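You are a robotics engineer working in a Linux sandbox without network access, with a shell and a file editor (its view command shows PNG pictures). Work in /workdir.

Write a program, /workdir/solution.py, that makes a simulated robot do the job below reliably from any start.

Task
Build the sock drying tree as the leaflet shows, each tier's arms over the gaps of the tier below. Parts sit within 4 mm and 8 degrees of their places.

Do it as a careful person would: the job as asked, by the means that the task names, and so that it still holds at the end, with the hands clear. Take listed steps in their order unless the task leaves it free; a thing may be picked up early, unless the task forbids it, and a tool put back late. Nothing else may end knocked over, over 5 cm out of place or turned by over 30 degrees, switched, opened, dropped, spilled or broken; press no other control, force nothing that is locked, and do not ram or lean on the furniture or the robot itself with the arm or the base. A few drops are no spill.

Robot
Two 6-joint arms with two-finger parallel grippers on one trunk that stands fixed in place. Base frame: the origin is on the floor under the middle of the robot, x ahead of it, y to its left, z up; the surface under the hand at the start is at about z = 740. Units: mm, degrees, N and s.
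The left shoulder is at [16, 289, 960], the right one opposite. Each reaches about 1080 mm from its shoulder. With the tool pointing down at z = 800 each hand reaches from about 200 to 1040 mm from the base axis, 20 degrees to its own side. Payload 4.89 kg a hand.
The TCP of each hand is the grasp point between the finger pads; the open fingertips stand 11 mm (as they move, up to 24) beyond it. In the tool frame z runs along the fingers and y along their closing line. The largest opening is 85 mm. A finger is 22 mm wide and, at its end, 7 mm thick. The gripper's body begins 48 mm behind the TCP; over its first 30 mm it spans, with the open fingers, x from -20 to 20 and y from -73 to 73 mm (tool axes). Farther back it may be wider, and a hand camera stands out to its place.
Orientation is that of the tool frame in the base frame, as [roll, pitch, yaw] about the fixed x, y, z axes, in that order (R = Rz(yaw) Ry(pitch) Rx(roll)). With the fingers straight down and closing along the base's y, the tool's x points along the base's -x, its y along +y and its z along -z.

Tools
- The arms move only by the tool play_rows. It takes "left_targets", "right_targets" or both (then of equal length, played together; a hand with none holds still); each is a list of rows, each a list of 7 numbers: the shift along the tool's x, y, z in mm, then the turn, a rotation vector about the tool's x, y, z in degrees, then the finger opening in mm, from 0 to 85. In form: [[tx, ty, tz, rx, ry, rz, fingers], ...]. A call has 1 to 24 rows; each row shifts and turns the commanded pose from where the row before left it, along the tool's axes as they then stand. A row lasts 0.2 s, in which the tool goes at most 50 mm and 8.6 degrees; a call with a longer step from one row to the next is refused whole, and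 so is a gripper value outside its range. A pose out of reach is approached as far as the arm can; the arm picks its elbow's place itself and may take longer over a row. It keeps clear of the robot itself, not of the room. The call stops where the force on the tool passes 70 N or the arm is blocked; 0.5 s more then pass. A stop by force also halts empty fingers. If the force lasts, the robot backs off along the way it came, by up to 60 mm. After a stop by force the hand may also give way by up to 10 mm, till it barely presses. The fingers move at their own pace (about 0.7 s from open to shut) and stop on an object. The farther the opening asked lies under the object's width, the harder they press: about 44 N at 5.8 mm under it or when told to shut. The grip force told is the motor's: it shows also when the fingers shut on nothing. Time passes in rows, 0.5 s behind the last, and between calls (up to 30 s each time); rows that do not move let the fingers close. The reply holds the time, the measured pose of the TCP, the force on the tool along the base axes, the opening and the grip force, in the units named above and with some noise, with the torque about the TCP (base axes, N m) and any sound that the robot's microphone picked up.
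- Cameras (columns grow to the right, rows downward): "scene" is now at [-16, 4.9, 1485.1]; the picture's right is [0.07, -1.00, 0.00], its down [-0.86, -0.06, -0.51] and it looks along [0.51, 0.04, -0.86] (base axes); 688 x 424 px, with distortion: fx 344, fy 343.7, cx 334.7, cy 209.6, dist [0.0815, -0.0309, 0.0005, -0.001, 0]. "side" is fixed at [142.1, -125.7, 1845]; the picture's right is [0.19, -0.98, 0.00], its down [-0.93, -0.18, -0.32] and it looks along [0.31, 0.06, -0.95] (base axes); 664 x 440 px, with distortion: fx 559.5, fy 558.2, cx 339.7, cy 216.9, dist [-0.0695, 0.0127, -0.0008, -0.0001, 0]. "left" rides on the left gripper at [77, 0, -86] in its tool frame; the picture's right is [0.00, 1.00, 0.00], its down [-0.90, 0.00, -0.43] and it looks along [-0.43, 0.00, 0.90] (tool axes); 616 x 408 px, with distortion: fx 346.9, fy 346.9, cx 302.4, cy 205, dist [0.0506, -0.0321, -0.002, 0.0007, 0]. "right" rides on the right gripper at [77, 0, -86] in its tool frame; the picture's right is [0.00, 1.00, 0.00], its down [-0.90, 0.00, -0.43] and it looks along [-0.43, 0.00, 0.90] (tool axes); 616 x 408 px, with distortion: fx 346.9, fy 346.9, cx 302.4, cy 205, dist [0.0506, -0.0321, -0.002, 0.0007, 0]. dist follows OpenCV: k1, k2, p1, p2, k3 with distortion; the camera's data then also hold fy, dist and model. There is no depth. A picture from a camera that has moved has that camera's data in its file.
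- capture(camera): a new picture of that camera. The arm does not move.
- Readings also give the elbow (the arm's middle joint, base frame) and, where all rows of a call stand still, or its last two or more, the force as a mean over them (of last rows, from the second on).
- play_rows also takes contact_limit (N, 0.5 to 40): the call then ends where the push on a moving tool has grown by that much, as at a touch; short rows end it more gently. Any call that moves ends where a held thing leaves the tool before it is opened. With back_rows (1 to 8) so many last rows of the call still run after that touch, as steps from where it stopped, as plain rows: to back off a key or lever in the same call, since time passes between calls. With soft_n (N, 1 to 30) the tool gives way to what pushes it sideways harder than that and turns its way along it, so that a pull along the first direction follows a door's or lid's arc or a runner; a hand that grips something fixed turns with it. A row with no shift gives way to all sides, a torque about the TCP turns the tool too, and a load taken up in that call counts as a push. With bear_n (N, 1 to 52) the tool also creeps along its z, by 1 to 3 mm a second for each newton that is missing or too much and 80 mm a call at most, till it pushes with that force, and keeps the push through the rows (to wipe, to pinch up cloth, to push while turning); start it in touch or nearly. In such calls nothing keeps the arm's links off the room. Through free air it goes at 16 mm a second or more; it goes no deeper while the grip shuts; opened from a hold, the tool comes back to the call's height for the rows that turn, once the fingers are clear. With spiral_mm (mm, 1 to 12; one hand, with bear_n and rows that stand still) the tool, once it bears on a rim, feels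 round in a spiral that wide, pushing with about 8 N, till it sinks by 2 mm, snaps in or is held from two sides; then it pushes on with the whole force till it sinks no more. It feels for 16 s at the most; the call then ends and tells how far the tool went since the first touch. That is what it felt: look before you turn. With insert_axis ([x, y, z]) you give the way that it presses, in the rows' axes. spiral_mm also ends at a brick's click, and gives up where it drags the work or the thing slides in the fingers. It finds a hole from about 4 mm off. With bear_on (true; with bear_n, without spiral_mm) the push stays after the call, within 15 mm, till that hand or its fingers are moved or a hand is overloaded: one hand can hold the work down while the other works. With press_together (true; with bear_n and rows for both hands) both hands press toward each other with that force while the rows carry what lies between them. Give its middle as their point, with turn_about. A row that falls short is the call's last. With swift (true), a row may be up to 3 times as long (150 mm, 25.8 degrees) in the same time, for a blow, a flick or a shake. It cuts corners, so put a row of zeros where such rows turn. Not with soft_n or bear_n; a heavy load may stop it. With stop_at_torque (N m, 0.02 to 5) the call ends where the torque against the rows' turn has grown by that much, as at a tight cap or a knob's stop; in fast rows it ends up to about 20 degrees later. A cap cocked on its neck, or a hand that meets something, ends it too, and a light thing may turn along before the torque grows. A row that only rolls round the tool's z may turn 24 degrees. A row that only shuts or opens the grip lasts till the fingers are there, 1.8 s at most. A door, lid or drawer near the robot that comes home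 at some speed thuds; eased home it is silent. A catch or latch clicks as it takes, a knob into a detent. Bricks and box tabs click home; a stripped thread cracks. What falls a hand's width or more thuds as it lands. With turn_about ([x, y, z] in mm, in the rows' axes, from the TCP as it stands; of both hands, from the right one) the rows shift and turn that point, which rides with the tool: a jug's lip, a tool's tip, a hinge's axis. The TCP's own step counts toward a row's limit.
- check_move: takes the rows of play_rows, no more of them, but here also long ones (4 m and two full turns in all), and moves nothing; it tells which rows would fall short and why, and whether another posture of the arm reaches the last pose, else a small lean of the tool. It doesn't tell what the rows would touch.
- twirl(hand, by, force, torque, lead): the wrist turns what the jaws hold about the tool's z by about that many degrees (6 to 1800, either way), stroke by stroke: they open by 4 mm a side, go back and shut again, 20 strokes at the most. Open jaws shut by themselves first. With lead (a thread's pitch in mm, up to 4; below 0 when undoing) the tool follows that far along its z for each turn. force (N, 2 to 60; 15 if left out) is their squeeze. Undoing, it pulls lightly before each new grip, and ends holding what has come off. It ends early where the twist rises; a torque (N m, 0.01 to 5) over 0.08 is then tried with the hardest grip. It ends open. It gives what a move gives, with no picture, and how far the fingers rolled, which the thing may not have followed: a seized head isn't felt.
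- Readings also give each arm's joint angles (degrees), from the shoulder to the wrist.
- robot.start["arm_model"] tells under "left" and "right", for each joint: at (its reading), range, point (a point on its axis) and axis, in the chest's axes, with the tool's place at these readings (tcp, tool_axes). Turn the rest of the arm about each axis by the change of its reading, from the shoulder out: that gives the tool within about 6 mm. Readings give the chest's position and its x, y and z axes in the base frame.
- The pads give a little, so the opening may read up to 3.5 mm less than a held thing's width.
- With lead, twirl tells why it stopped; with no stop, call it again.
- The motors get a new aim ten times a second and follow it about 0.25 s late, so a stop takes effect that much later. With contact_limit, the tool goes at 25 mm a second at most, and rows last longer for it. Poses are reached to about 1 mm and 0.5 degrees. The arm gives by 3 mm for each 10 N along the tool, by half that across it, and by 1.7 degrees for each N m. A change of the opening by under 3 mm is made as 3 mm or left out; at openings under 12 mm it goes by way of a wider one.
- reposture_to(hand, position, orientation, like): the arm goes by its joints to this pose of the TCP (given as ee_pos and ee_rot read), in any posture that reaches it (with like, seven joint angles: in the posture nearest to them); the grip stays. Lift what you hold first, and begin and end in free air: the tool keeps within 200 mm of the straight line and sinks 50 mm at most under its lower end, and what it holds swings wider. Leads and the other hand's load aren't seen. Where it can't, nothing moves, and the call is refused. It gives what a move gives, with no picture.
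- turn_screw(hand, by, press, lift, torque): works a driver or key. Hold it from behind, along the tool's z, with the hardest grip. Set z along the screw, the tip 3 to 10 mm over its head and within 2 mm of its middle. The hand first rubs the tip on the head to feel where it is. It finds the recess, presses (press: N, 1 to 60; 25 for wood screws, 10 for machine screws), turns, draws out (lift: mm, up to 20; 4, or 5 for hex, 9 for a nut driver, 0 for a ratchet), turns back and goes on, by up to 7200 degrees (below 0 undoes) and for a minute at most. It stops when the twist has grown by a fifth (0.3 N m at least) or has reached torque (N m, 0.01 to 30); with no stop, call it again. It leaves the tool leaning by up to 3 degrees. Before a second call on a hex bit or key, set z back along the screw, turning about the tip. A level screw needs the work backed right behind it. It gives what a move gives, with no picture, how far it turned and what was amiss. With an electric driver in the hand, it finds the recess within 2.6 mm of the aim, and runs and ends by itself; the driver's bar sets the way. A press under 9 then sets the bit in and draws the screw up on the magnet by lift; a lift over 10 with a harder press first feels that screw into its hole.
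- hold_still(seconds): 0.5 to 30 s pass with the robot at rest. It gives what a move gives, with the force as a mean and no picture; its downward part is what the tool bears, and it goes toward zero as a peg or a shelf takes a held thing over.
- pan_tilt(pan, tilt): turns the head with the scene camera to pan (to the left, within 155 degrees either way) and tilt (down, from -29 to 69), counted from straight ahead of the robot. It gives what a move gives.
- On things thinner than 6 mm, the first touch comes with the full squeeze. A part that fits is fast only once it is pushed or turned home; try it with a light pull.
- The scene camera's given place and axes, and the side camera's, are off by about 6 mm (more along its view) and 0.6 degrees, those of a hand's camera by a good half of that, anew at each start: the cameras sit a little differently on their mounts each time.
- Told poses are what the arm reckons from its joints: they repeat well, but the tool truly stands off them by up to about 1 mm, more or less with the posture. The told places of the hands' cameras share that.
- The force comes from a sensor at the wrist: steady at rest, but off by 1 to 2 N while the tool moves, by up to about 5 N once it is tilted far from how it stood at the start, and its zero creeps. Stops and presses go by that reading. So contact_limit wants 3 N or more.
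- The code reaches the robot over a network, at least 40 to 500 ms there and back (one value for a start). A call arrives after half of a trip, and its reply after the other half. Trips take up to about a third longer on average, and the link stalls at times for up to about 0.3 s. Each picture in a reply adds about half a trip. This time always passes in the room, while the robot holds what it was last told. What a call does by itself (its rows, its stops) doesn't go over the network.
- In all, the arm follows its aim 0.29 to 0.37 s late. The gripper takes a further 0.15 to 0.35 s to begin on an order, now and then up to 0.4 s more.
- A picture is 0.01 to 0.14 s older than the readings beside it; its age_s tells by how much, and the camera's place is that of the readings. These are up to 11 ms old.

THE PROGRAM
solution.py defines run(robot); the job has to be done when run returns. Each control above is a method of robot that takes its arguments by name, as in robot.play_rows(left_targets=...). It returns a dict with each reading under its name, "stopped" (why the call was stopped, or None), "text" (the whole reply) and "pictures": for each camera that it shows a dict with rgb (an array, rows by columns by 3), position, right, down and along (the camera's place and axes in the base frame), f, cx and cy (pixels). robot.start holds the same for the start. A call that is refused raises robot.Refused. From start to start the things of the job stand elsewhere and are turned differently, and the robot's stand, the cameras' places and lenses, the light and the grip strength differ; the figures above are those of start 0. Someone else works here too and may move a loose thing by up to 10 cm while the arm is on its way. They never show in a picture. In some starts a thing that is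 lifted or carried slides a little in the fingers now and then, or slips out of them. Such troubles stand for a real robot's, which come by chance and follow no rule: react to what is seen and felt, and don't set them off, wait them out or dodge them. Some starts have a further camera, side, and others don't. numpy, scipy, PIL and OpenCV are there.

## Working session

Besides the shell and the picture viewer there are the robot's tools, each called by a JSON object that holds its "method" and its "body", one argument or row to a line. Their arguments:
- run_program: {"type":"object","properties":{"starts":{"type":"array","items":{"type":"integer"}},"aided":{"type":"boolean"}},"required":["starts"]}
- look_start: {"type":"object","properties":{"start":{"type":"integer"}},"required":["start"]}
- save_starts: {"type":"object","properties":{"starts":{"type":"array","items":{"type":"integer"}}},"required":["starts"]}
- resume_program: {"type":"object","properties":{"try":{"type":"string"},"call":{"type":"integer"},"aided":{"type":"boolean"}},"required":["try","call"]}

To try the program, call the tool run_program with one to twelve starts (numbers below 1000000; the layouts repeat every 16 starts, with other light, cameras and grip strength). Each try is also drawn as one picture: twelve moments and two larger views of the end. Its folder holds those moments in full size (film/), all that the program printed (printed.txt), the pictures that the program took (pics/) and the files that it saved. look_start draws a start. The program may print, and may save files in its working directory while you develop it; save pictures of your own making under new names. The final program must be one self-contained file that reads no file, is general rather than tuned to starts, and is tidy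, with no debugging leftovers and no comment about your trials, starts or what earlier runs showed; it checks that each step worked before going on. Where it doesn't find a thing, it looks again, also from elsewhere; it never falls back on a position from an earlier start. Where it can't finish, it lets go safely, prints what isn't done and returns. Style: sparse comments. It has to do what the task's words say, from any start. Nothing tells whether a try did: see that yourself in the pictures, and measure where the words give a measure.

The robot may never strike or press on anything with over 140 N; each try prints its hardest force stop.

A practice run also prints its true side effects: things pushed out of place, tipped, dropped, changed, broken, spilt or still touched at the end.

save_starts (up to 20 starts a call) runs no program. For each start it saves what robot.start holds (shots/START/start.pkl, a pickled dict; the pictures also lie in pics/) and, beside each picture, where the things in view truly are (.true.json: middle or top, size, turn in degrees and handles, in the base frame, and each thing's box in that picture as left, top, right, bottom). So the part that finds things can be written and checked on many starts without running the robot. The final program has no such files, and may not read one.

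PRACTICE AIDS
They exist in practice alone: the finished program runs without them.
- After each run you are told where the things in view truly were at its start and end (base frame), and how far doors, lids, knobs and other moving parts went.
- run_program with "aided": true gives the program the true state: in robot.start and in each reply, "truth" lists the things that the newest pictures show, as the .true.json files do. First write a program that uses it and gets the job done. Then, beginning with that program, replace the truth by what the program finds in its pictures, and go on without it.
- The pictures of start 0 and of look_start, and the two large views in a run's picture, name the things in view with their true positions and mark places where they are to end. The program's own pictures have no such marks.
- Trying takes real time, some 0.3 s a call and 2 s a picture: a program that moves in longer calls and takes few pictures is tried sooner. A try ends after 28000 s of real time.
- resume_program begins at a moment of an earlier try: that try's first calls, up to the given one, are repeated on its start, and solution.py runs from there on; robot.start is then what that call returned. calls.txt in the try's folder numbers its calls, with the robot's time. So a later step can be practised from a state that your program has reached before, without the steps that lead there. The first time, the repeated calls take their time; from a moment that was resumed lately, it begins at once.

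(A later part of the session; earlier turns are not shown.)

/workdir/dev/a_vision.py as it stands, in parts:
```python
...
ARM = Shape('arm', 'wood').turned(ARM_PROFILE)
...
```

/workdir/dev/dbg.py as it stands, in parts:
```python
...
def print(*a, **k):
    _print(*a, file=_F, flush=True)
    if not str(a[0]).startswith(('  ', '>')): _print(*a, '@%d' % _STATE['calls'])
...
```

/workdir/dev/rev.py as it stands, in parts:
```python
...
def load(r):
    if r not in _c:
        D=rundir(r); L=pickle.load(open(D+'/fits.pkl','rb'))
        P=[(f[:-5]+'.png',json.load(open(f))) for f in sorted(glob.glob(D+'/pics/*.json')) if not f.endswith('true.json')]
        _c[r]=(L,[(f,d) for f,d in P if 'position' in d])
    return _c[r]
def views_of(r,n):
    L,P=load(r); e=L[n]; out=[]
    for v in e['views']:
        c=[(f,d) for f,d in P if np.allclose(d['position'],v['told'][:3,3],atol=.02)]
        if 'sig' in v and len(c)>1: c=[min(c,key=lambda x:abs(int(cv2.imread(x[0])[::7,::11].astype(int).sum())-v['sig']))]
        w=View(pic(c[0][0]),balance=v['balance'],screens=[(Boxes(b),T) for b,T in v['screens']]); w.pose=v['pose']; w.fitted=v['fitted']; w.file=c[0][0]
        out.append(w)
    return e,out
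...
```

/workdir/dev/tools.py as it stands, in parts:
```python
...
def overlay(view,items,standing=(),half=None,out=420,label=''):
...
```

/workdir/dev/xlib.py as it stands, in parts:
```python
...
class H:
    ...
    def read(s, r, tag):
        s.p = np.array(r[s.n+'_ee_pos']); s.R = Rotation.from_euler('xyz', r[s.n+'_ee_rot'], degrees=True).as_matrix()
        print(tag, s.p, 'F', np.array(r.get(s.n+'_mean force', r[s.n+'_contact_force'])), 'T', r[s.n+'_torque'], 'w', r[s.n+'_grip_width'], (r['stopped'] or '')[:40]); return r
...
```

```bash
cd /workdir/dev; for s in 1006 1001 37 35; do echo "=== $s"; grep -E 'INJ|TRUE|^> (find|inspect|pick|lay_back|add)|Setback|check:' ../runs/027_start$s/log.txt | cut -c1-140 | awk '/INJECTED drop of arm step 1/{on=1} on' | head -$([ $s = 1006 ] && echo 12 || echo 34); done
```

```text
=== 1006
INJECTED drop of arm step 1 at [552.   3. 951.]
  TRUE wooden arm [549.0, -71.0, 748.0] 81.0 89
Setback: the arm slipped out.
> find_foot right . t=305 call=136 cpu=67
> add arm/0 t=311 call=139 cpu=71
> find arm t=311 call=139 cpu=71
> inspect arm . t=319 call=142 cpu=73
Setback: the arm is out of reach.
> find_foot right . t=358 call=153 cpu=89
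> add arm/0 t=363 call=156 cpu=93
> find arm t=363 call=156 cpu=93
> inspect arm . t=373 call=160 cpu=96
=== 1001
INJECTED drop of arm step 1 at [ 589. -153.  915.]
  TRUE wooden arm [590.0, -11.0, 748.0] 119.0 89
Setback: the arm slipped out.
> find_foot right . t=268 call=139 cpu=66
> add arm/0 t=273 call=142 cpu=70
> find arm t=273 call=142 cpu=70
> inspect arm . t=280 call=145 cpu=72
> pick right arm . . t=319 call=156 cpu=87
> add arm/1 t=346 call=171 cpu=92
> pick right arm . . t=358 call=175 cpu=93
> add arm/2 t=390 call=192 cpu=98
> pick right arm . . t=409 call=197 cpu=100
INJECTED drop of arm step 3 at [ 492. -238.  794.]
  TRUE wooden arm [590.0, -11.0, 748.0] 119.0 89
Setback: the arm slipped out.
> find_foot right . t=436 call=214 cpu=100
> add arm/2 t=441 call=217 cpu=104
> find arm t=441 call=217 cpu=104
> inspect arm . t=448 call=220 cpu=106
> pick right arm . . t=481 call=231 cpu=117
> add stem/. t=507 call=247 cpu=122
> find stem t=507 call=247 cpu=122
> inspect stem . t=518 call=252 cpu=122
> pick left stem . . t=546 call=262 cpu=131
INJECTED drop of stem step 4 at [441. 372. 920.]
  TRUE wooden arm [590.0, -11.0, 748.0] 119.0 89
Setback: the stem slipped out.
> find_foot right . t=576 call=282 cpu=133
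> add stem/. t=581 call=286 cpu=136
> find stem t=581 call=286 cpu=136
> inspect stem . t=588 call=289 cpu=136
> pick left stem . . t=612 call=299 cpu=145
INJECTION test done
=== 37
INJECTED drop of arm step 1 at [ 607. -275.  917.]
  TRUE wooden arm [616.0, -250.0, 758.0] 45.0 99
Setback: the arm slipped out.
> find_foot right . t=320 call=168 cpu=71
> add arm/0 t=324 call=171 cpu=74
   check: right hand would fall short: row 11 (row 11: the arm would meet the robot's body; short by 4.0 mm and 1.0 degrees; no clear postur
> find arm t=336 call=178 cpu=76
> inspect arm . t=346 call=183 cpu=79
> pick right arm . . t=384 call=194 cpu=95
> add arm/1 t=413 call=212 cpu=100
> pick right arm . . t=425 call=216 cpu=101
> add arm/2 t=455 call=232 cpu=105
> pick right arm . . t=464 call=236 cpu=105
INJECTED drop of arm step 3 at [ 464. -160.  900.]
  TRUE wooden arm [446.0, -165.0, 760.0] -121.0 101
Setback: the arm slipped out.
> find_foot right . t=497 call=255 cpu=107
> add arm/2 t=500 call=258 cpu=109
> find arm t=512 call=264 cpu=112
> inspect arm . t=524 call=269 cpu=114
> pick right arm . . t=552 call=279 cpu=123
> add stem/. t=584 call=298 cpu=129
> find stem t=584 call=298 cpu=129
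> inspect stem . t=593 call=303 cpu=129
> pick left stem . . t=619 call=313 cpu=138
INJECTED drop of stem step 4 at [493.  86. 968.]
  TRUE tree stem [494.0, -14.0, 764.0] 32.0 113
Setback: the stem slipped out.
> find_foot right . t=652 call=333 cpu=139
> add stem/. t=655 call=336 cpu=143
> find stem t=655 call=336 cpu=143
> inspect stem . t=662 call=339 cpu=143
> inspect stem . t=671 call=345 cpu=156
> inspect stem . t=693 call=351 cpu=179
=== 35
INJECTED drop of arm step 1 at [ 565. -158.  915.]
  TRUE wooden arm [486.0, -89.0, 753.0] -44.0 84
Setback: the arm slipped out.
> find_foot right . t=391 call=171 cpu=63
> add arm/0 t=398 call=174 cpu=66
> find arm t=398 call=174 cpu=66
> inspect arm . t=406 call=177 cpu=69
> pick right arm . . t=448 call=188 cpu=82
> add arm/1 t=479 call=203 cpu=87
> pick right arm . . t=495 call=207 cpu=91
> add arm/2 t=532 call=223 cpu=97
   check: left hand would fall short: row 14 (row 14: the arm would meet the robot's body; short by 11.0 mm and 5.0 degrees; no clear postur
> pick right arm . . t=555 call=229 cpu=101
INJECTED drop of arm step 3 at [393. -94. 916.]
  TRUE wooden arm [384.0, -136.0, 758.0] -28.0 95
  TRUE wooden arm [487.0, -89.0, 753.0] -43.0 84
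Setback: the arm slipped out.
> find_foot right . t=596 call=248 cpu=102
> add arm/2 t=602 call=251 cpu=105
> find arm t=615 call=257 cpu=108
> inspect arm . t=629 call=262 cpu=111
> pick right arm . . t=665 call=272 cpu=124
Setback: the fingers met something beside the arm.
> find_foot right . t=685 call=283 cpu=125
> add arm/2 t=692 call=286 cpu=128
> find arm t=692 call=286 cpu=128
> inspect arm . t=700 call=289 cpu=131
> pick right arm . . t=737 call=299 cpu=144
Setback: the fingers met something beside the arm.
> find_foot right . t=759 call=311 cpu=145
> add arm/2 t=766 call=314 cpu=149
> find arm t=766 call=314 cpu=149
> inspect arm . t=774 call=317 cpu=152
   check: left hand would fall short: row 13 (row 13: the arm would meet the robot's body; short by 7.0 mm and 2.0 degrees; no clear posture
```

```bash
cd /workdir/dev; cat mock2.py; awk '/INJECTED drop of arm step 1/{on=1} on' ../runs/027_start1006/log.txt | grep -vE 'socket|locate_tree|fit_foot' | head -36 | cut -c1-150
```

```text
import sys
exec(open('/workdir/dev/mock.py').read().split("if __name__")[0])
import copy as cp
def stray(job,shape,tilt,rng,dish=False):
    for _ in range(1000):
        p=job.foot+((rng.uniform(-130,130),rng.uniform(-260,30) if shape is ARM else rng.uniform(60,330),0) if not dish else 70*heading(rng.uniform(0,360)))
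        T=pose(p)@turn(Z,rng.uniform(0,360))@turn(Y,tilt)@turn(Z,60)@pose(-MIDDLE[shape]*Z)
        T=raised(T,740+(11 if dish else 0)-lowest(shape,T)); pts=apply(T,shape.edges[::5,0])
        if not any(s.contains(apply(inverse(P),pts),-1 if dish else 1).any() for s,P in job.tree[dish:]+job.keep_out) and (dish or np.linalg.norm((pts-job.foot)[:,:2],axis=1).min()>92) and np.linalg.norm((pts-job.foot)[:,:2],axis=1).min()>21: return T
def two(a):
    n,k,tilt,dish=a; rng=np.random.default_rng(n*100+k); job=setup(n,0); step=STEPS[k]; shape=step[0]
    for st in STEPS[:k]: do(job,st)
    job.vacant[shape].append(job.loose[shape][0]); out='%s %s:'%(a,shape.name); t=time.process_time()
    for i in range(8):
        job.loose[shape]=[stray(job,shape,tilt,rng,dish)]
        pl=next(job.plans(step),None)
        if pl is None: out+=' NONE'; continue
        hand,part,grasp,berth=pl; g=inverse(grasp)@part
        out+=' %s%s%d/%.0f'%('' if berth is not None else 'LAY',hand.name[0],round(angle_between(g[:3,2],-Z)),np.linalg.norm(apply(g,HOLD_AT[shape]*Z)))
    return out+' cpu %.0f'%(time.process_time()-t)
if __name__=='__main__':
    from multiprocessing import Pool
    cv2.setNumThreads(1)
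    with Pool(2) as p:
        for s in p.imap(two,eval(sys.argv[1])): print(s,flush=True)
INJECTED drop of arm step 1 at [552.   3. 951.]
  TRUE wooden arm [549.0, -71.0, 748.0] 81.0 89
  !! carry the arm slipped out
  !! add the arm slipped out
Setback: the arm slipped out.
> recover t=288 call=127 cpu=67
   play r 3  [551.6   2.9 950.7] e [-0.6 -0.  -0.6] 0.5 F [-0.3 -0.6  0.4] w 30.0 
   play r 5  [551.3  -9.  989.4] e [-0.1 -0.8  0.3] 0.0 F [-0.3  0.4 -0.7] w 30.0 
   play l 19  [ 471.   319.2 1030.8] e [ 1.  -0.8 -0.3] 0.3 F [-0.1 -0.2  0.3] w 85.2 
   play r 13  [ 468.7 -320.1 1030.6] e [-1.3 -0.1 -0.5] 0.4 F [-0.4 -0.2  0.5] w 30.0 
> find_foot right . t=305 call=136 cpu=67
   play r 15  [ 469.2   84.7 1004.4] e [ 0.4 -0.3  0.8] 0.3 F [0.2 0.4 1.1] w 84.8 
> add arm/0 t=311 call=139 cpu=71
> find arm t=311 call=139 cpu=71
   play r 15  [ 469.1 -320.7 1030.6] e [-0.9 -0.7 -0.5] 0.2 F [-0.1 -0.3  0.6] w 84.8 
> inspect arm . t=319 call=142 cpu=73
   play r 13  [521.5   4.6 954.4] e [-0.4 -0.5 -0. ] 0.3 F [0.5 0.1 0.9] w 84.8 
   play r 23  [573.  -26.7 933.2] e [-0.2 -0.7 -0.1] 0.4 F [-0.1  0.4  0.6] w 84.8 
   fit#197 fit arm 0.48/293 [582.4, -74.9, 760.0] d[1.4, -0.5, -0.3, 0.6, 1.7, 0.2] 
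   fit#198 fit arm 0.68/291 [584.1, -77.8, 754.3] d[0.2, -1.0, -11.4, -1.4, -4.5, -0.4] 
   fit#199 fit arm 0.36/164 [588.2, -78.4, 754.6] d[0.0, 0.0, -4.1, -0.0, 0.0, -0.0] 
   fit#200 fit arm 0.55/164 [506.4, -64.5, 747.8] d[0.0, -0.2, 4.9, 0.0, -0.0, -0.0] 
   fit#201 fit arm 0.77/291 [506.3, -64.1, 748.9] d[0.3, 0.2, 0.5, 0.3, 1.0, 0.1] 
   fit#202 fit arm 0.67/291 [585.4, -77.4, 752.5] d[1.7, -0.9, -3.6, 0.9, -0.3, -0.1] 
   fit#203 fit arm 0.70/291 [588.0, -79.1, 746.7] d[2.5, -0.9, -10.8, 0.1, -1.1, -0.1] 
   fit#204 fit arm 0.37/166 [588.0, -79.0, 746.7] d[0.1, 0.1, 0.1, 0.0, 0.0, 0.0] 
   fit#205 fit arm 0.75/165 [506.1, -64.9, 745.3] d[0.2, -0.2, 0.9, -0.0, 0.0, -0.0] 
   fit#206 fit arm 0.76/291 [506.3, -64.4, 746.8] d[0.6, 0.2, 1.0, 0.3, 0.8, 0.2] 
   fit#207 fit arm 0.74/175 [548.2, -249.8, 764.1] d[-1.2, -0.5, 3.2, -0.7, 1.3, -0.4] 
   fit#208 fit arm 0.77/169 [548.5, -254.4, 762.8] d[-1.9, -3.7, -0.1, -0.1, 1.3, -0.4] 
   fit#209 fit arm 0.33/142 [548.6, -254.9, 762.8] d[-0.0, 0.1, -0.5, -0.0, -0.0, 0.0] 
   fit#210 fit arm 0.88/49 [547.2, -171.6, 762.8] d[-0.0, -0.0, 1.2, -0.0, -0.0, -0.0] 
   fit#211 fit arm 0.97/155 [547.2, -171.8, 762.8] d[-0.1, -0.3, 0.1, -0.4, 0.1, -0.0] 
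   fit#212 fit arm 0.75/200 [483.3, -251.0, 763.3] d[-0.9, -1.1, 1.8, -0.3, 1.2, -0.4] 
   fit#213 fit arm 0.79/191 [483.3, -255.7, 763.1] d[-1.1, -4.7, -1.2, -0.4, 1.2, -0.4] 
   fit#214 fit arm 0.44/140 [483.2, -255.8, 763.1] d[0.0, -0.1, -0.1, 0.0, 0.0, 0.0] 
```

```bash
cd /workdir/dev; awk '/INJECTED drop of arm step 3/{on=1} on' ../runs/027_start35/log.txt | grep -A12 '^> pick right' | grep -vE 'extra|0\.[0-6][0-9]/' | cut -c1-165 | head -40; python3 - <<'E'
from rev import *
L,P=load('27/35')
import re
txt=open('../runs/027_start35/log.txt').read()
i=txt.index('> pick right arm . . t=665'); n=int(re.findall(r'fit#(\d+)',txt[i:])[4])
e,V=views_of('27/35',n); print(V[0].file)
ims=[overlay(V[0],[(ARM,e['guesses'][0]['pose'])],half=200,out=500,label='35 hover')]
f=[x for x in sorted(glob.glob('../runs/027_start37/pics/*png')) if int(os.path.basename(x)[:3])>385 and 'scene' not in x]
print(f)
E
awk '/INJECTED drop of stem step 4/{on=1} on' ../runs/027_start37/log.txt | grep -E '^> insp|fit stem 0\.[6-9]' | cut -c1-130
```

```text
> pick right arm . . t=665 call=272 cpu=124
   fit#304 fit arm 0.93/138 [405.4, -97.3, 761.4] d[0.6, 1.8, 0.4, 0.0, -0.0, 0.0] 
   fit#305 fit arm 0.92/138 [405.4, -97.3, 761.4] d[0.6, 1.8, 0.4, 0.0, -0.0, 0.0] 
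   fit#306 fit arm 0.81/66 [405.4, -97.2, 761.5] d[0.2, 0.0, -0.1, 0.0, -0.0, -0.0] 
   fit#308 fit arm 0.93/138 [405.4, -97.3, 761.7] d[-0.0, -0.1, 0.2, -0.0, 0.0, -0.0] 
   play r 4  [ 379.9 -139.8  797.2] e [-0.7  0.2  0.3] 0.2 F [-1.2 -1.3  0.3] w 21.3 
   play r 10 {'contact_limit': 8} [ 380.4 -140.   776.3] e [-0.2 -0.   5.4] 0.3 F [-1.1 -2.1  0.9] w 21.3 stopped in row 10 (right hand): the force on the tool chang
   play r 5  [ 380.1 -139.8  826.3] e [-0.4  0.3  0. ] 0.0 F [-0.5 -1.  -0.3] w 21.3 
  !! pick the fingers met something beside the arm
  !! add the fingers met something beside the arm
Setback: the fingers met something beside the arm.
--
> pick right arm . . t=737 call=299 cpu=144
   fit#355 fit arm 0.95/140 [404.1, -97.0, 761.2] d[0.5, 1.6, 0.8, 0.1, -0.0, 0.0] 
   fit#356 fit arm 0.95/140 [404.2, -96.8, 761.2] d[0.6, 1.7, 0.8, 0.1, -0.0, 0.0] 
   fit#359 fit arm 0.95/140 [404.2, -96.8, 761.8] d[-0.3, -0.7, 0.3, -0.1, 0.0, 0.0] 
   play r 4  [ 379.2 -139.2  797.3] e [0.1 0.2 0.4] 0.4 F [-1.1 -1.4  0.4] w 21.3 
   play r 10 {'contact_limit': 8} [ 379.1 -139.6  776.8] e [-0.  -0.2  5.9] 0.3 F [-0.6 -2.4  0.7] w 21.3 stopped in row 10 (right hand): the force on the tool chang
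   play r 5  [ 378.9 -139.3  826.6] e [-0.1  0.2 -0.2] 0.1 F [-1.  -1.2 -0.2] w 21.3 
  !! pick the fingers met something beside the arm
  !! add the fingers met something beside the arm
Setback: the fingers met something beside the arm.
--
> pick right arm . . t=818 call=329 cpu=167
   fit#406 fit arm 0.85/149 [403.7, -98.0, 761.9] d[0.4, 0.5, 0.7, 0.0, -0.0, -0.1] 
   fit#407 fit arm 0.83/152 [405.3, -95.8, 760.6] d[2.0, 2.7, -0.1, -0.5, 0.3, -0.2] 
   fit#410 fit arm 0.86/149 [404.4, -96.9, 761.7] d[-0.3, -0.7, 0.0, -0.3, 0.2, -0.0] 
   play r 4  [ 376.  -133.6  797.6] e [ 0.6 -0.1 -0.4] 0.4 F [-1.  -0.6  0.7] w 21.6 
   play r 10 {'contact_limit': 8} [ 378.6 -135.   778.5] e [-0.3  0.6  6.2] 0.3 F [-1.1 -1.5  2.4] w 21.6 stopped in row 9 (right hand): the force on the tool change
   play r 5  [ 371.8 -131.2  827.5] e [-0.2 -0.3 -0.4] 0.1 F [-0.7 -1.   0.3] w 21.6 
  !! pick the fingers met something beside the arm
  !! add the fingers met something beside the arm
Setback: the fingers met something beside the arm.
--
> pick right arm . . t=898 call=359 cpu=193
   fit#477 fit arm 0.89/140 [403.6, -97.3, 761.6] d[-0.2, 0.9, 0.8, 0.2, -0.1, 0.0] 
   fit#478 fit arm 0.93/141 [404.2, -96.5, 761.3] d[0.3, 1.8, 0.5, 0.2, -0.1, 0.0] 
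   fit#479 fit arm 0.80/73 [404.2, -96.3, 761.5] d[0.2, 0.0, -0.2, 0.0, -0.0, -0.0] 
   fit#481 fit arm 0.93/141 [404.2, -96.4, 761.7] d[-0.1, -0.1, 0.2, -0.0, 0.0, -0.0] 
   play r 4  [ 378.7 -139.9  797.6] e [-0.4 -1.   0.9] 0.1 F [-1.2 -0.9  0. ] w 20.8 
/workdir/runs/027_start35/pics/316_right.png
['../runs/027_start37/pics/386_left.png', '../runs/027_start37/pics/389_left.png', '../runs/027_start37/pics/392_left.png', '../runs/027_start37/pics/395_left.png', '../runs/027_start37/pics/399_left.png', '../runs/027_start37/pics/402_left.png', '../runs/027_start37/pics/408_left.png', '../runs/027_start37/pics/414_right.png', '../runs/027_start37/pics/417_left.png', '../runs/027_start37/pics/418_right.png', '../runs/027_start37/pics/422_left.png', '../runs/027_start37/pics/423_right.png']
> inspect stem . t=662 call=339 cpu=143
   fit#401 fit stem 0.90/395 [527.0, 216.2, 765.2] d[7.3, 8.6, -5.9, 4.6, 6.3, 11.3] 
> inspect stem . t=671 call=345 cpu=156
   fit#437 fit stem 0.86/296 [526.0, 215.4, 764.6] d[4.3, 6.8, 14.1, 17.9, -15.8, -0.5] 
> inspect stem . t=693 call=351 cpu=179
   fit#441 fit stem 0.87/698 [527.4, 216.9, 765.7] d[0.1, 1.9, 2.3, 4.2, -0.1, 13.1] 
   fit#455 fit stem 0.83/391 [481.7, 1.1, 778.9] d[1.5, 1.2, -11.7, -0.5, -8.6, 7.5] 
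   fit#456 fit stem 0.90/325 [527.7, 216.2, 764.4] d[0.2, -0.7, 0.9, 0.0, 0.0, 0.0] 
   fit#457 fit stem 0.90/325 [527.7, 216.3, 764.4] d[0.2, -0.7, 0.9, 0.0, 0.0, 0.0] 
```

```bash
cd /workdir/dev; ls; wc -l a_vision.py b_find.py c_motion.py d_task.py dbg.py; cat d_task.py
```

```text
a_vision.py
a_vision.v1
a_vision.v2
a_vision.v3
a_vision.v4
b2.py
b3.py
b_find.py
b_find.v3
b_find.v4
bench.py
build.sh
c_motion.py
c_motion.v4
d_task.py
d_task.v2
d_task.v3
d_task.v4
dbg.py
drops.py
e1.py
e2.py
e3.py
e4.py
e5.py
ed.py
geo.py
lib0.py
lib1.py
mkpoke.py
mock.py
mock2.py
rev.py
show.py
sim.py
t1.py
t10.py
t11.py
t12.py
t13.py
t14.py
t15.py
t2.py
t3.py
t4.py
t5.py
t6.py
t7.py
t8.py
t9.py
tools.py
x1.py
x_drop.py
x_f1.py
x_fault.py
xlib.py
  428 a_vision.py
  264 b_find.py
  176 c_motion.py
  633 d_task.py
   88 dbg.py
 1589 total


# ---------------------------------------------------------------- the job

STEPS = [(STEM, None), (ARM, 0), (ARM, 1), (ARM, 2)] * 3 + [(FINIAL, None)]
DEPTH = {STEM: 18.0, ARM: 24.0, FINIAL: 12.0}
THICKNESS = {STEM: 28.0, ARM: 12.0, FINIAL: 30.0}
OPENING = {STEM: 42.0, ARM: 21.0, FINIAL: 44.0}
GRIP_BACK = {STEM: 14.0, ARM: 15.0, FINIAL: 8.0}
UPRIGHT_SLANTS = (0, 12, 22, 35, 47, 60, 72, 135)
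SLANTS = {STEM: UPRIGHT_SLANTS, ARM: (45, 55, 65, 78, 90, 110), FINIAL: UPRIGHT_SLANTS}
CALIBRATION_VIEWS = [(0, 75, 270), (-55, 62, 185), (30, 65, 175), (110, 62, 185), (70, 35, 230)]
STAND_OFF = 16.0
POKES = [(0, 0), (-0.8, 0), (-2, 0), (2, 0), (0, 1.8), (0, -1.8), (-4, 0), (4, 0)]
ATTEMPTS = 10


class Job:
    def __init__(self, robot):
        self.robot = robot
        self.hands = self.left, self.right = Hand(robot, 'left'), Hand(robot, 'right')
        self.table = 740.0
        self.scene_shift, self.scene_balance = np.zeros(3), np.ones(3)
        self.keep_out = []
        self.tree = []
        self.loose = {STEM: [], ARM: [], FINIAL: []}
        self.vacant = {STEM: [], ARM: [], FINIAL: []}
        self.lost_at = None
        self.at_socket = None
        self.setbacks = 0

    @property
    def finder(self):
        return Finder(self.table, self.tree)

    @property
    def foot(self):
        return self.tree[0][1][:3, 3]

    def hands_for(self, point):
        """Both hands, the nearer one first."""
        return self.hands if point[1] > self.foot[1] else self.hands[::-1]

    def other(self, hand):
        return self.right if hand is self.left else self.left

    def whim(self, size):
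        """Shakes up a choice once the first choices have failed."""
        return size * min(self.setbacks, 3) * RANDOM.normal()

    # ------------------------------------------------------------ moving about

    def standing(self):
        return self.tree + self.keep_out + [(shape, T) for shape, poses in self.loose.items() for T in poses]

    def touches(self, body, path, margin, obstacles):
        for T in path:
            points = apply(T, body)
            if points[:, 2].min() < self.table + margin:
                return True
            for shape, at in obstacles:
                near = points[np.linalg.norm(points - at[:3, 3], axis=1) < shape.size + margin]
                if len(near) and shape.contains(apply(inverse(at), near), margin).any():
                    return True
        return False

    def blocked(self, hand, path, margin):
        body = gripper(hand.opening).surface(np.clip(margin, 3, 10))
        if hand.load:
            body = np.r_[body, apply(hand.load.grip, hand.load.shape.edges[::20, 0])]
        return self.touches(body, path, margin, self.standing() + self.other(hand).solids())

    def route(self, hand, goal, then=()):
        """A clear way up, across and down to the goal, from where the hand can go on to `then`."""
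        if any(hand.solve(T) is None for T in (goal, *then)):
            return None
        start = hand.aim
        low = max(start[2, 3], goal[2, 3])
        for height in (None, *(low + np.arange(0, 260, 35))):
            A, B = (start, goal) if height is None else (raised(T, height - T[2, 3]) for T in (start, goal))
            if hand.solve(B) is None:
                continue
            across = hand.swing(A, B)
            if self.blocked(hand, across, 22.0):
                continue
            path = line(start, A, 25) + across + line(B, goal, 20)
            if self.blocked(hand, line(B, goal, 15), 2.0):
                return None
            return path if hand.can_follow(path + list(then)) else None
        return None

    def travel(self, hand, goals):
        """Goes to the first of the goals that can be reached; tells whether there was one."""
        for goal in goals:
            path = self.route(hand, goal)
            if path:
                hand.follow(path)
                return True
        return False

    def park(self, hand):
        spots = [frame((x, y * hand.side, self.table + 290), -Z, -X) for x, y in ((470, 320), (520, 280), (520, 380))]
        if distance(hand.pose, spots[0]) > 5 and not self.travel(hand, spots):
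            raise Trouble(f'the {hand.name} hand has no clear way back')

    def back_off(self, hand, height=75.0):
        way, start = upward(hand.pose), hand.pose
        hand.aim = start
        hand.follow(line(start, shifted(start, 30 * way), 10)
                    + line(shifted(start, 30 * way), shifted(start, height * way), 20))

    def viewpoint(self, hand, target, azimuth, elevation, reach):
        back = np.cos(np.radians(elevation)) * heading(azimuth) + np.sin(np.radians(elevation)) * Z
        return frame(target + reach * back, -back, heading(azimuth - 90)) @ inverse(hand.lens)

    def overlook(self, hand, target, reach, asides=(0, 60, -60), elevations=(72, 89)):
        """A picture of the target from the first viewpoint that can be reached, or None."""
        hand.opening = 85.0
        aim = 180 + self.whim(6)
        goals = [self.viewpoint(hand, target, aim - hand.side * aside, elevation, reach + farther)
                 for farther in (0, 40, 80, 160) for aside in asides for elevation in elevations]
        return self.look(hand) if self.travel(hand, goals) else None

    # ------------------------------------------------------------ finding the foot and the tree

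    def look(self, hand):
        screens = [(gripper(h.width), h.pose) for h in self.hands]
        return View(self.robot.capture(camera=hand.name)['pictures'][hand.name], hand.mount, hand.balance, screens)

    def look_round(self):
        for hand in self.hands:
            self.park(hand)
        view = View(self.robot.capture(camera='scene')['pictures']['scene'], balance=self.scene_balance)
        view.pose = pose(self.scene_shift) @ view.pose
        return view

    def fit_foot(self, view, expected=()):
        for T in [*expected, *spot_foot(view, self.table)]:
            above = [(shape, pose((T - self.tree[0][1])[:3, 3]) @ P) for shape, P in self.tree[1:]]
            starts = T, search([view], Guess(FOOT, T, (4, 4, 4, 0.2, 0.2, 1)), above).pose
            foot = best_fit([view], [Guess(FOOT, P, (3, 3, 0.5 if above else 3, 0.2, 0.2, 0.1)) for P in starts], above)
            if foot.fit > GOOD_FIT + 0.05:
                trials = [Guess(SOCKET, foot.pose @ turn(Z, a), (0.4, 0.4, 0.4, 0.1, 0.1, 8)) for a in (0, 15, 30, 45)]
                return best_fit([view], trials, above, reaches=(2, 2, 1.5, 1.5)).pose
        return None

    def find_foot(self, hand, scene):
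        spots = [T[:3, 3] for _, T in self.tree[:1]]
        spots += [T[:3, 3] for T in spot_foot(scene, self.table) if T[0, 3] < 700 and abs(T[1, 3]) < 400]
        spots += [np.array([x, y, self.table]) for y in (0, 150, -150) for x in (420, 560)]
        height = self.tree[-1][1][2, 3] - self.table + 30 if self.tree[1:] else 0
        for spot in spots:
            view = self.overlook(hand, spot + height * Z, 270)
            foot = self.fit_foot(view) if view else None
            if foot is not None:
                return foot, view
        raise Trouble('the foot is not to be seen')

    def calibrate(self, hand, foot):
        """Finds how the hand's camera sits, and where the foot is, from several views of the foot."""
        views = []
        for aside, elevation, reach in CALIBRATION_VIEWS:
            view = self.overlook(hand, foot[:3, 3], reach, (aside, aside + 15, aside - 15),
                                 (elevation, elevation + 12, elevation + 24))
            if view is None:
                continue
            views.append(view)
            seen = self.fit_foot(view, [foot])
            if seen is None or distance(seen, foot) > (20 if len(views) < 3 else 6):
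                raise Trouble('the foot is not where it was')
            if len(views) == 1:
                foot = raised(seen, self.table + HUB_HEIGHT - seen[2, 3])
                hand.mount = hand.mount @ pose((foot[:3, 3] - seen[:3, 3]) @ views[0].pose[:3, :3])
            for view in views:
                view.pose = view.told @ hand.mount
            guess = Guess(FOOT, foot, (8, 8, 4, 0.05, 0.05, 4))
            hand.mount = hand.mount @ refine(views, [guess], slack=(0.5, 0.06), mount_slack=(3.5, 0.4),
                                             reaches=(12, 8, 5, 3, 2, 1.5, 1.5))
            foot = guess.pose
        if len(views) < 3 or guess.fit < GOOD_FIT:
            raise Trouble('the views of the foot are too few or disagree')
        hand.balance = hand.balance * white_balance(views[0], foot)
        return foot

    def prepare(self):
        self.tree = []
        for hand in self.hands:
            hand.mount = np.eye(4)
        scene = self.look_round()
        foot, _ = self.find_foot(self.right, scene)
        self.right.wall = table_edge(scene, self.table, foot[:3, 3]) + 25
        self.keep_out = [(LEAFLET, spot_leaflet(scene, self.table, foot[:3, 3]))]
        for hand in (self.right, self.left):
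            foot = self.calibrate(hand, foot)
            self.park(hand)
        self.table = foot[2, 3] - HUB_HEIGHT
        scene = self.look_round()
        for T in spot_foot(scene, self.table):
            if distance(T, foot) < 35:
                error = (foot - T)[:3, 3] * (1, 1, 0)
                self.scene_shift += error
                self.scene_balance *= white_balance(scene, T)
                self.keep_out = [(shape, shifted(at, error)) for shape, at in self.keep_out]
        self.tree = [(FOOT, foot)]

    def top(self):
        """Index of the tree's topmost stem, or of the foot."""
        return max(i for i, (shape, _) in enumerate(self.tree) if shape in (FOOT, STEM))

    def fit_top(self, views, extra=()):
        index = self.top()
        shape, T = self.tree[index]
        around = self.tree[:index] + self.tree[index + 1:] + list(extra)
        base = Guess(shape, T, (1, 1, 0.7, 0.4, 0.4, 1.5))
        refine(views, [base], around)
        if base.fit < GOOD_FIT:
            base = search(views, Guess(shape, T, (3, 3, 0.7, 0.7, 0.7, 5)), around)
            refine(views, [base], around)
        if base.fit < GOOD_FIT:
            raise Trouble('the tree is not where it was')
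        return base.pose

    def locate_tree(self, hand):
        """Finds the tree afresh, in case it was moved."""
        seen, view = self.find_foot(hand, self.look_round())
        shape, T = self.tree[self.top()]
        if shape is STEM:
            centred = shifted(T, (seen - T)[:3, 3] * (1, 1, 0))
            trials = [search([view], Guess(STEM, centred @ turn(Z, a), (1.5, 1.5, 0.5, 0.3, 0.3, 8)), count=600)
                      for a in range(-30, 31, 15)]
            seen = best_fit([view], trials).pose
        angle = wrap(bearing(seen[:3, 0]) - bearing(T[:3, 0]), 120 if shape is STEM else 60)
        if np.linalg.norm((seen - T)[:2, 3]) > 3 or abs(angle) > 4:
            motion = pose((*seen[:2, 3], 0)) @ turn(Z, angle) @ pose((*-T[:2, 3], 0))
            self.tree = [(shape, motion @ P) for shape, P in self.tree]

    # ------------------------------------------------------------ finding loose parts

    def inspect(self, shape, spot):
        """The loose parts of this shape about the spot, from two views."""
        hand = self.hands_for(spot)[0]
        self.park(self.other(hand))
        first = self.overlook(hand, spot, 310)
        marks = self.finder.marks(first, shape, (spot[:2] - 230, spot[:2] + 230)) if first else []
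        second = self.overlook(hand, spot, 290, (110, 75, -70, 150), (68, 78)) if marks else None
        return self.finder.parts([first, second], shape, marks) if second else []

    def likely_spots(self, shape):
        """Where to look: under a slip, where the head camera shows such parts, where the last one was
        taken, then all over the table."""
        marks = [T[:3, 3] for T in self.finder.marks(self.look_round(), shape)]
        marks = [p for p in marks if 110 < np.linalg.norm((p - self.foot)[:2]) < 560 and p[0] < self.foot[0] + 220]
        groups = [[q for q in marks if np.linalg.norm(p - q) < 170] for p in marks]
        places = [] if self.lost_at is None else [np.r_[self.lost_at[:2], self.table + 15]]
        places += [np.mean(group, 0) for group in sorted(groups, key=len, reverse=True)]
        places += [middle(shape, T) for T in self.vacant[shape][-1:]]
        places += [self.foot + (x, y, -20) for y in (0, 170, -170, 340, -340) for x in (-120, 0, 120)]
        spots = []
        for p in places:
            if all(np.linalg.norm(p - q) > 70 for q in spots):
                spots.append(p)
        return spots

    def find(self, shape):
        """Renews the list of loose parts of this shape: strays first, then the stored ones."""
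        order = -1 if shape is ARM else 1
        for spot in self.likely_spots(shape):
            found = self.inspect(shape, spot)
            if found:
                found.sort(key=lambda T: (self.finder.stored(shape, T) is not None, order * T[0, 3]))
                self.loose[shape] = found
                return
        raise Trouble(f'no loose {shape.name} is to be seen')

    # ------------------------------------------------------------ picking up

    def grasps(self, hand, shape, T):
        """Tool poses that hold the part with the fingers off its support, best first."""
        axis, point = T[:3, 2], apply(T, HOLD_AT[shape] * Z)
        away = unit((point - hand.hinges[0]) * (1, 1, 0))
        if abs(axis[2]) > 0.9:
            radials = [T[:3, :3] @ heading(a) for a in range(0, 360, 60 if shape is STEM else 30)]
        else:
            radials = [rotation(axis * roll) @ unit(Z - axis[2] * axis) for roll in (0, 9, -9, 18, -18)]
        floor = lowest(shape, T) - (0 if self.finder.stored(shape, T) is None else 8)
        fingers = gripper(OPENING[shape]).corners()
        options = []
        for slant in SLANTS[shape]:
            c, s = np.cos(np.radians(slant)), np.sin(np.radians(slant))
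            for radial, flip in ((r, f) for r in radials for f in (1, -1)[:1 + bool(slant)]):
                back = c * axis + s * radial
                tool = frame(point + GRIP_BACK[shape] * back, -back, flip * (c * radial - s * axis))
                lack = max(0.0, floor + 1.5 - apply(tool, fingers)[:, 2].min()) / max(back[2], 0.1)
                if back[2] < 0.55 or GRIP_BACK[shape] + lack > 24.5:
< truncated lines 359-390 >
...part, grasp):
        others = [T for T in self.loose[shape] if T is not part]
        self.loose[shape] = []
        seen = self.finder.again(self.look(hand), shape, part)
        if seen is None:
            raise Trouble(f'the {shape.name} is not where it was')
        grasp = seen @ inverse(part) @ grasp
        way = upward(grasp)
        hand.follow(line(hand.aim, shifted(grasp, 50 * way), 15)
                    + line(shifted(grasp, 50 * way), shifted(grasp, 26 * way), 12))
        if hand.play(line(hand.aim, grasp, 3) + [grasp], contact_limit=8):
            if distance(hand.pose, grasp) > 5:
                self.back_off(hand, 50)
                raise Trouble(f'the fingers met something beside the {shape.name}')
            hand.play([shifted(hand.aim, way)] * 2)
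        hand.grip(0.0)
        if abs(hand.width - THICKNESS[shape]) > 3.5:
            hand.grip(OPENING[shape])
            self.back_off(hand, 50)
            raise Trouble(f'the fingers missed the {shape.name}')
        hand.load = Load(shape, seen, hand.pose, hand.width)
        self.loose[shape] = others
        if self.finder.stored(shape, seen) is not None:
            self.vacant[shape].append(seen)
        out = shifted(hand.aim, 26 * self.way_out(seen))
        hand.follow(line(hand.aim, out, 6) + line(out, raised(out, 44), 20))

    def lay_bys(self, hand, load):
        """Tool poses just over a place to put the part down: an emptied place of its rack or cups or,
        for a part that stood on its head, where it was but on its side."""
        shape, source = load.shape, load.source
        places = self.vacant[shape][::-1]
        if source[2, 2] < -0.9:
            lying = [pose(middle(shape, source)) @ turn(Z, a) @ turn(Y, 90) @ pose(-MIDDLE[shape] * Z)
                     for a in range(0, 360, 60)]
            places = [raised(T, lowest(shape, source) - lowest(shape, T @ turn(Z, 60))) for T in lying]
        body = gripper(OPENING[shape]).surface(3)
        tools = [T @ turn(Z, a) @ inverse(load.grip) for T in places for a in range(0, 360, 10)]
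        tools = [T for T in tools if T[2, 2] < -0.5 and abs(T[2, 1]) < 0.3]
        for tool in sorted(tools, key=lambda T: abs(T[2, 1]).round(1)):
            over = raised(tool, 30)
            if max(hand.bend(tool), hand.bend(over)) < 157 and not self.touches(body, [tool], 1, self.standing()):
                yield over

    def lay_back(self, hand):
        shape = hand.load.shape
        if not self.travel(hand, self.lay_bys(hand, hand.load)):
            raise Trouble(f'there is no place to put the {shape.name} down')
        self.set_down(hand, 33)

    def set_down(self, hand, depth):
        hand.play(line(hand.aim, raised(hand.aim, -depth), 2.5), contact_limit=5)
        self.loose[hand.load.shape] = []
        self.lost_at = hand.pose[:3, 3]
        self.let_go(hand, OPENING[hand.load.shape])

    def let_go(self, hand, opening):
        hand.load = None
        hand.grip(opening)
        self.back_off(hand)

    # ------------------------------------------------------------ fitting

    def seats(self, step):
        """The poses that the step's part may take on the tree."""
        shape, tube = step
        base, T = self.tree[self.top()]
        if shape is ARM:
            return [T @ TUBES[tube] @ turn(Z, a) for a in range(0, 360, 5)]
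        top = T if base is FOOT else T @ pose(STEM_PITCH * Z)
        turns = range(0, 360, 60) if base is FOOT else range(60, 360, 120) if shape is STEM else range(0, 360, 10)
        return [top @ turn(Z, a) for a in turns]

    def holding(self, step, load, out):
        """Tool poses that hold the part `out` mm before its place."""
        return [T @ pose(out * Z) @ inverse(load.grip) for T in self.seats(step)]

    def berths(self, hand, step, load, roll, like=None):
        """Tool poses before the socket from which the part can go in, with the fingers' closing line
        at most `roll` degrees off the level."""
        out = DEPTH[load.shape] + STAND_OFF
        like = frame(Z, -Z, -X) if like is None else like
        body = gripper(THICKNESS[load.shape] + 16).surface(3)
        pairs = [(ready, home) for ready, home in zip(self.holding(step, load, out), self.holding(step, load, 0))
                 if abs(ready[2, 1]) < np.sin(np.radians(roll)) and ready[2, 2] < -0.25]
        for ready, home in sorted(pairs, key=lambda p: angle_between(p[0][:3, 2], -Z) + 0.05 * twist(p[0], like)):
            path = [ready, home, shifted(home, 75 * upward(home))]
            if all(hand.bend(T) < 159 for T in path) and not self.touches(body, path, 4, self.tree + self.keep_out):
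                yield ready

    def watch(self, hand, step, berth=None):
        """Puts the hand's camera where it sees the socket past the tree's arms, and a slide of the part
        between the fingers that are to be at `berth`."""
        socket = self.seats(step)[0]
        mouth, axis = socket[:3, 3], socket[:3, 2]
        centre = (np.r_[self.foot[:2], mouth[2]] + mouth) / 2 + 10 * Z
        slide = np.cross(np.cross(axis, X + 2 * Z) if berth is None else berth[:3, 1], axis)
        worker = [] if berth is None else [(gripper(30), berth), (gripper(30), raised(berth, 80))]
        hand.opening = 85.0
        body = gripper(hand.opening).surface(10)
        options = []
        for azimuth in range(60, 151, 10):
            for elevation, reach in ((20, 290), (32, 290), (20, 335), (20, 380)):
                tool = self.viewpoint(hand, centre, hand.side * azimuth, elevation, reach)
                sight = unit((tool @ hand.lens)[:3, 3] - mouth)
                ray = mouth + 14 * axis + np.outer(np.arange(25, 160, 5), sight)
                hidden = any(shape.contains(apply(inverse(T), ray), 9).any() for shape, T in self.tree if shape is ARM)
                shows = abs(unit(np.cross(axis, sight)) @ unit(slide))
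                merit = min(shows, 0.9) * 290 / reach - 0.3 * hidden - 0.002 * abs(azimuth - 105) - 0.004 * elevation + self.whim(0.08)
                options.append((merit, tool))
        options.sort(key=lambda option: -option[0])
        if not self.travel(hand, (tool for _, tool in options if not self.touches(body, [tool], 35, worker))):
            raise Trouble(f'the {hand.name} camera has no view of the socket')

    def fit_at_tree(self, hands, make_guess):
        """Fits the top of the tree, and a part at it, to the pictures of the hands."""
        views = [self.look(hand) for hand in hands]
        index, first = self.top(), make_guess()
        shape, T = self.tree[index][0], self.fit_top(views, [(first.shape, first.pose)])
        self.tree[index] = (shape, T)
        trials = []
        for part in (make_guess(), search(views, make_guess(), self.tree)):
            trials.append((part, Guess(shape, T, (1, 1, 0.7, 0.4, 0.4, 1.5))))
            refine(views, trials[-1], self.tree[:index] + self.tree[index + 1:])
        part, base = max(trials, key=lambda pair: pair[0].fit)
        self.tree[index] = (shape, base.pose)
        return part

    def measure(self, hand):
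        """Finds how the part sits in the fingers now."""
        load = hand.load
        T = hand.pose @ load.grip
        about = pose(apply(T, HOLD_AT[load.shape] * Z), hand.pose[:3, :3])
        for play in (5, 12):
            spread = (play, 0.6, play, 0.8, 1.5 * play, 5 if load.shape is STEM else 0.8)
            held = self.fit_at_tree(self.hands, lambda: Guess(load.shape, T, spread, about))
            if held.fit > GOOD_FIT - 0.08:
                load.grip = inverse(hand.pose) @ held.pose
                return
        raise Trouble(f'the held {load.shape.name} is not to be seen')

    def carry(self, hand, step, like):
        self.fit_top([self.look(self.other(hand))])
        for ready in self.berths(hand, step, hand.load, 35, like):
            path = self.route(hand, ready, [ready @ hand.load.grip @ pose(-40 * Z) @ inverse(hand.load.grip)])
            if path:
                hand.follow(path)
                return
        raise Trouble('the socket is out of reach')

    def before_socket(self, hand, step, out):
        return min(self.holding(step, hand.load, out), key=lambda T: twist(T, hand.pose))

    def line_up(self, hand, step):
        for _ in range(4):
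            self.measure(hand)
            ready = self.before_socket(hand, step, DEPTH[step[0]] + STAND_OFF)
            if distance(ready, hand.pose) < 4 and twist(ready, hand.pose) < 4:
                return
            if hand.solve(ready) is None or twist(ready, hand.pose) > 15:
                self.carry(hand, step, hand.pose)
            else:
                hand.move(ready, 10)
        raise Trouble(f'the {step[0].name} does not stay put in the fingers')

    def insert(self, hand, step):
        """Pushes the part in gently; where it meets the rim, tries again a little to one side.

        The upper tiers have play: they yield to an arm that enters high but wedge one that enters low.
        An arm is drawn back flatter than its tube, so that it cannot lift the stem out."""
        shape, depth = step[0], DEPTH[step[0]]
        high = 1.6 * (sum(part is STEM for part, _ in self.tree) - 1) if shape is ARM else 0.0
        for x, y in POKES:
            self.line_up(hand, step)
            ready, socket = hand.aim, self.seats(step)[0]
            near, inside, home = (shifted(self.before_socket(hand, step, out), socket[:3, :2] @ (x - rise, y))
                                  for out, rise in ((depth + 4, high), (depth - 8, high), (-0.7, 0.2 * high)))
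            way = line(ready, near, 4) + line(near, inside, 1.8) + line(inside, home, 1.8)
            for limit in (6, 10):
                hand.play(way + [home] * 2, contact_limit=limit)
                hand.check_load()
                short = apply(inverse(socket), (hand.pose @ hand.load.grip)[:3, 3])[2]
                if not 2.0 < short < depth - 6:
                    break
                way = line(hand.aim, home, 1)
            if short < 5:
                return
            hand.aim = hand.pose
            clear = shifted(hand.pose, (depth + 8 - short) * (socket[:3, 2] + 0.45 * (shape is ARM) * socket[:3, 0]))
            hand.follow(line(hand.aim, clear, 5) + line(clear, ready, 5))
        raise Trouble(f'the {shape.name} does not go in')

    def confirm(self, step, spread):
        """Looks whether the part that was left at the socket sits in its place; if so, it joins the tree."""
        def place():
            return min(self.seats(step), key=lambda T: twist(T, self.at_socket))

        part = self.fit_at_tree(self.hands, lambda: Guess(step[0], place(), spread, place()))
        error = inverse(place()) @ part.pose
        if part.fit > GOOD_FIT and np.linalg.norm(error[:3, 3]) < 3 and angle_between(error[:3, 2], Z) < 6:
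            self.tree.append((step[0], part.pose))
            self.at_socket = None
        return part

    # ------------------------------------------------------------ steps

    def fetch(self, step):
        """Takes a loose part, with the other hand's camera on the socket."""
        shape = step[0]
        if not self.loose[shape]:
            self.find(shape)
        for hand, part, grasp, berth in self.plans(step):
            hand.opening = OPENING[shape]
            path = self.route(hand, shifted(grasp, 60 * upward(grasp)), [grasp])
            if path:
                hand.follow(path)
                self.watch(self.other(hand), step, berth)
                self.pick(hand, shape, part, grasp)
                return hand, berth
        self.loose[shape] = []
        raise Trouble(f'the {shape.name} is out of reach')

    def add(self, step):
        shape = step[0]
        hand = next((hand for hand in self.hands if hand.load), None)
        if hand is None and self.at_socket is not None:
            for hand in self.hands:
                self.watch(hand, step)
            part = self.confirm(step, (3, 3, 8, 6, 6, 12))
            if self.at_socket is None:
                return
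            self.at_socket = None
            if part.fit > GOOD_FIT + 0.07:
                self.loose[shape].insert(0, part.pose)
            hand = None
        if hand is None:
            hand, berth = self.fetch(step)
        else:
            berth = next(self.berths(hand, step, hand.load, 35), None) if hand.load.tries < 2 else None
            if berth is not None:
                self.watch(self.other(hand), step, berth)
        if berth is None:
            self.lay_back(hand)
            raise Trouble(f'the {shape.name} needs another grip')
        hand.load.tries += 1
        try:
            self.carry(hand, step, berth)
            self.insert(hand, step)
        finally:
            part = hand.pose @ hand.load.grip
            self.at_socket = part if distance(part, self.seats(step)[0]) < 120 else None
        self.let_go(hand, THICKNESS[shape] + 16)
        self.confirm(step, (0.5, 0.5, 4, 1.5, 1.5, 2))
        if self.at_socket is not None:
            raise Trouble(f'the {shape.name} does not seem to sit in its place')

    def recover(self):
        """Takes stock after a step went wrong, and brings the hands back out of the way."""
        for hand in self.hands:
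            hand.refresh()
            if hand.load and hand.is_empty():
                self.lost_at = hand.pose[:3, 3]
                self.loose[hand.load.shape] = []
                hand.load = None
                hand.grip(30.0)
                self.back_off(hand, 40)
        if self.tree:
            self.locate_tree(self.left if self.right.load else self.right)

    def persist(self, action, *arguments):
        for attempt in range(ATTEMPTS):
            self.setbacks = attempt
            try:
                if attempt:
                    self.recover()
                return action(*arguments)
            except Trouble as trouble:
                print(f'Setback: {trouble}.')
        raise Trouble('too many setbacks')

    def withdraw(self, hand):
        """Puts down what the hand may still hold and takes it out of the way."""
        if hand.load:
            with suppress(Trouble):
                self.lay_back(hand)
        if hand.load:
            with suppress(Trouble):
                self.travel(hand, [raised(hand.load.source, 40) @ inverse(hand.load.grip)])
            self.set_down(hand, hand.aim[2, 3] - self.table)
        self.park(hand)


def run(robot):
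    job = Job(robot)
    try:
        job.persist(job.prepare)
        for step in STEPS:
            job.persist(job.add, step)
            job.lost_at = None
        print('The tree is built.')
    except Trouble as trouble:
        missing = [shape.name for shape, _ in STEPS[len(job.tree[1:]):]]
        print(f'Stopped after {trouble}. Not fitted: {", ".join(missing)}.')
    for hand in job.hands:
        try:
            job.withdraw(hand)
        except Trouble as trouble:
            print(f'Not cleared away: {trouble}.')
```

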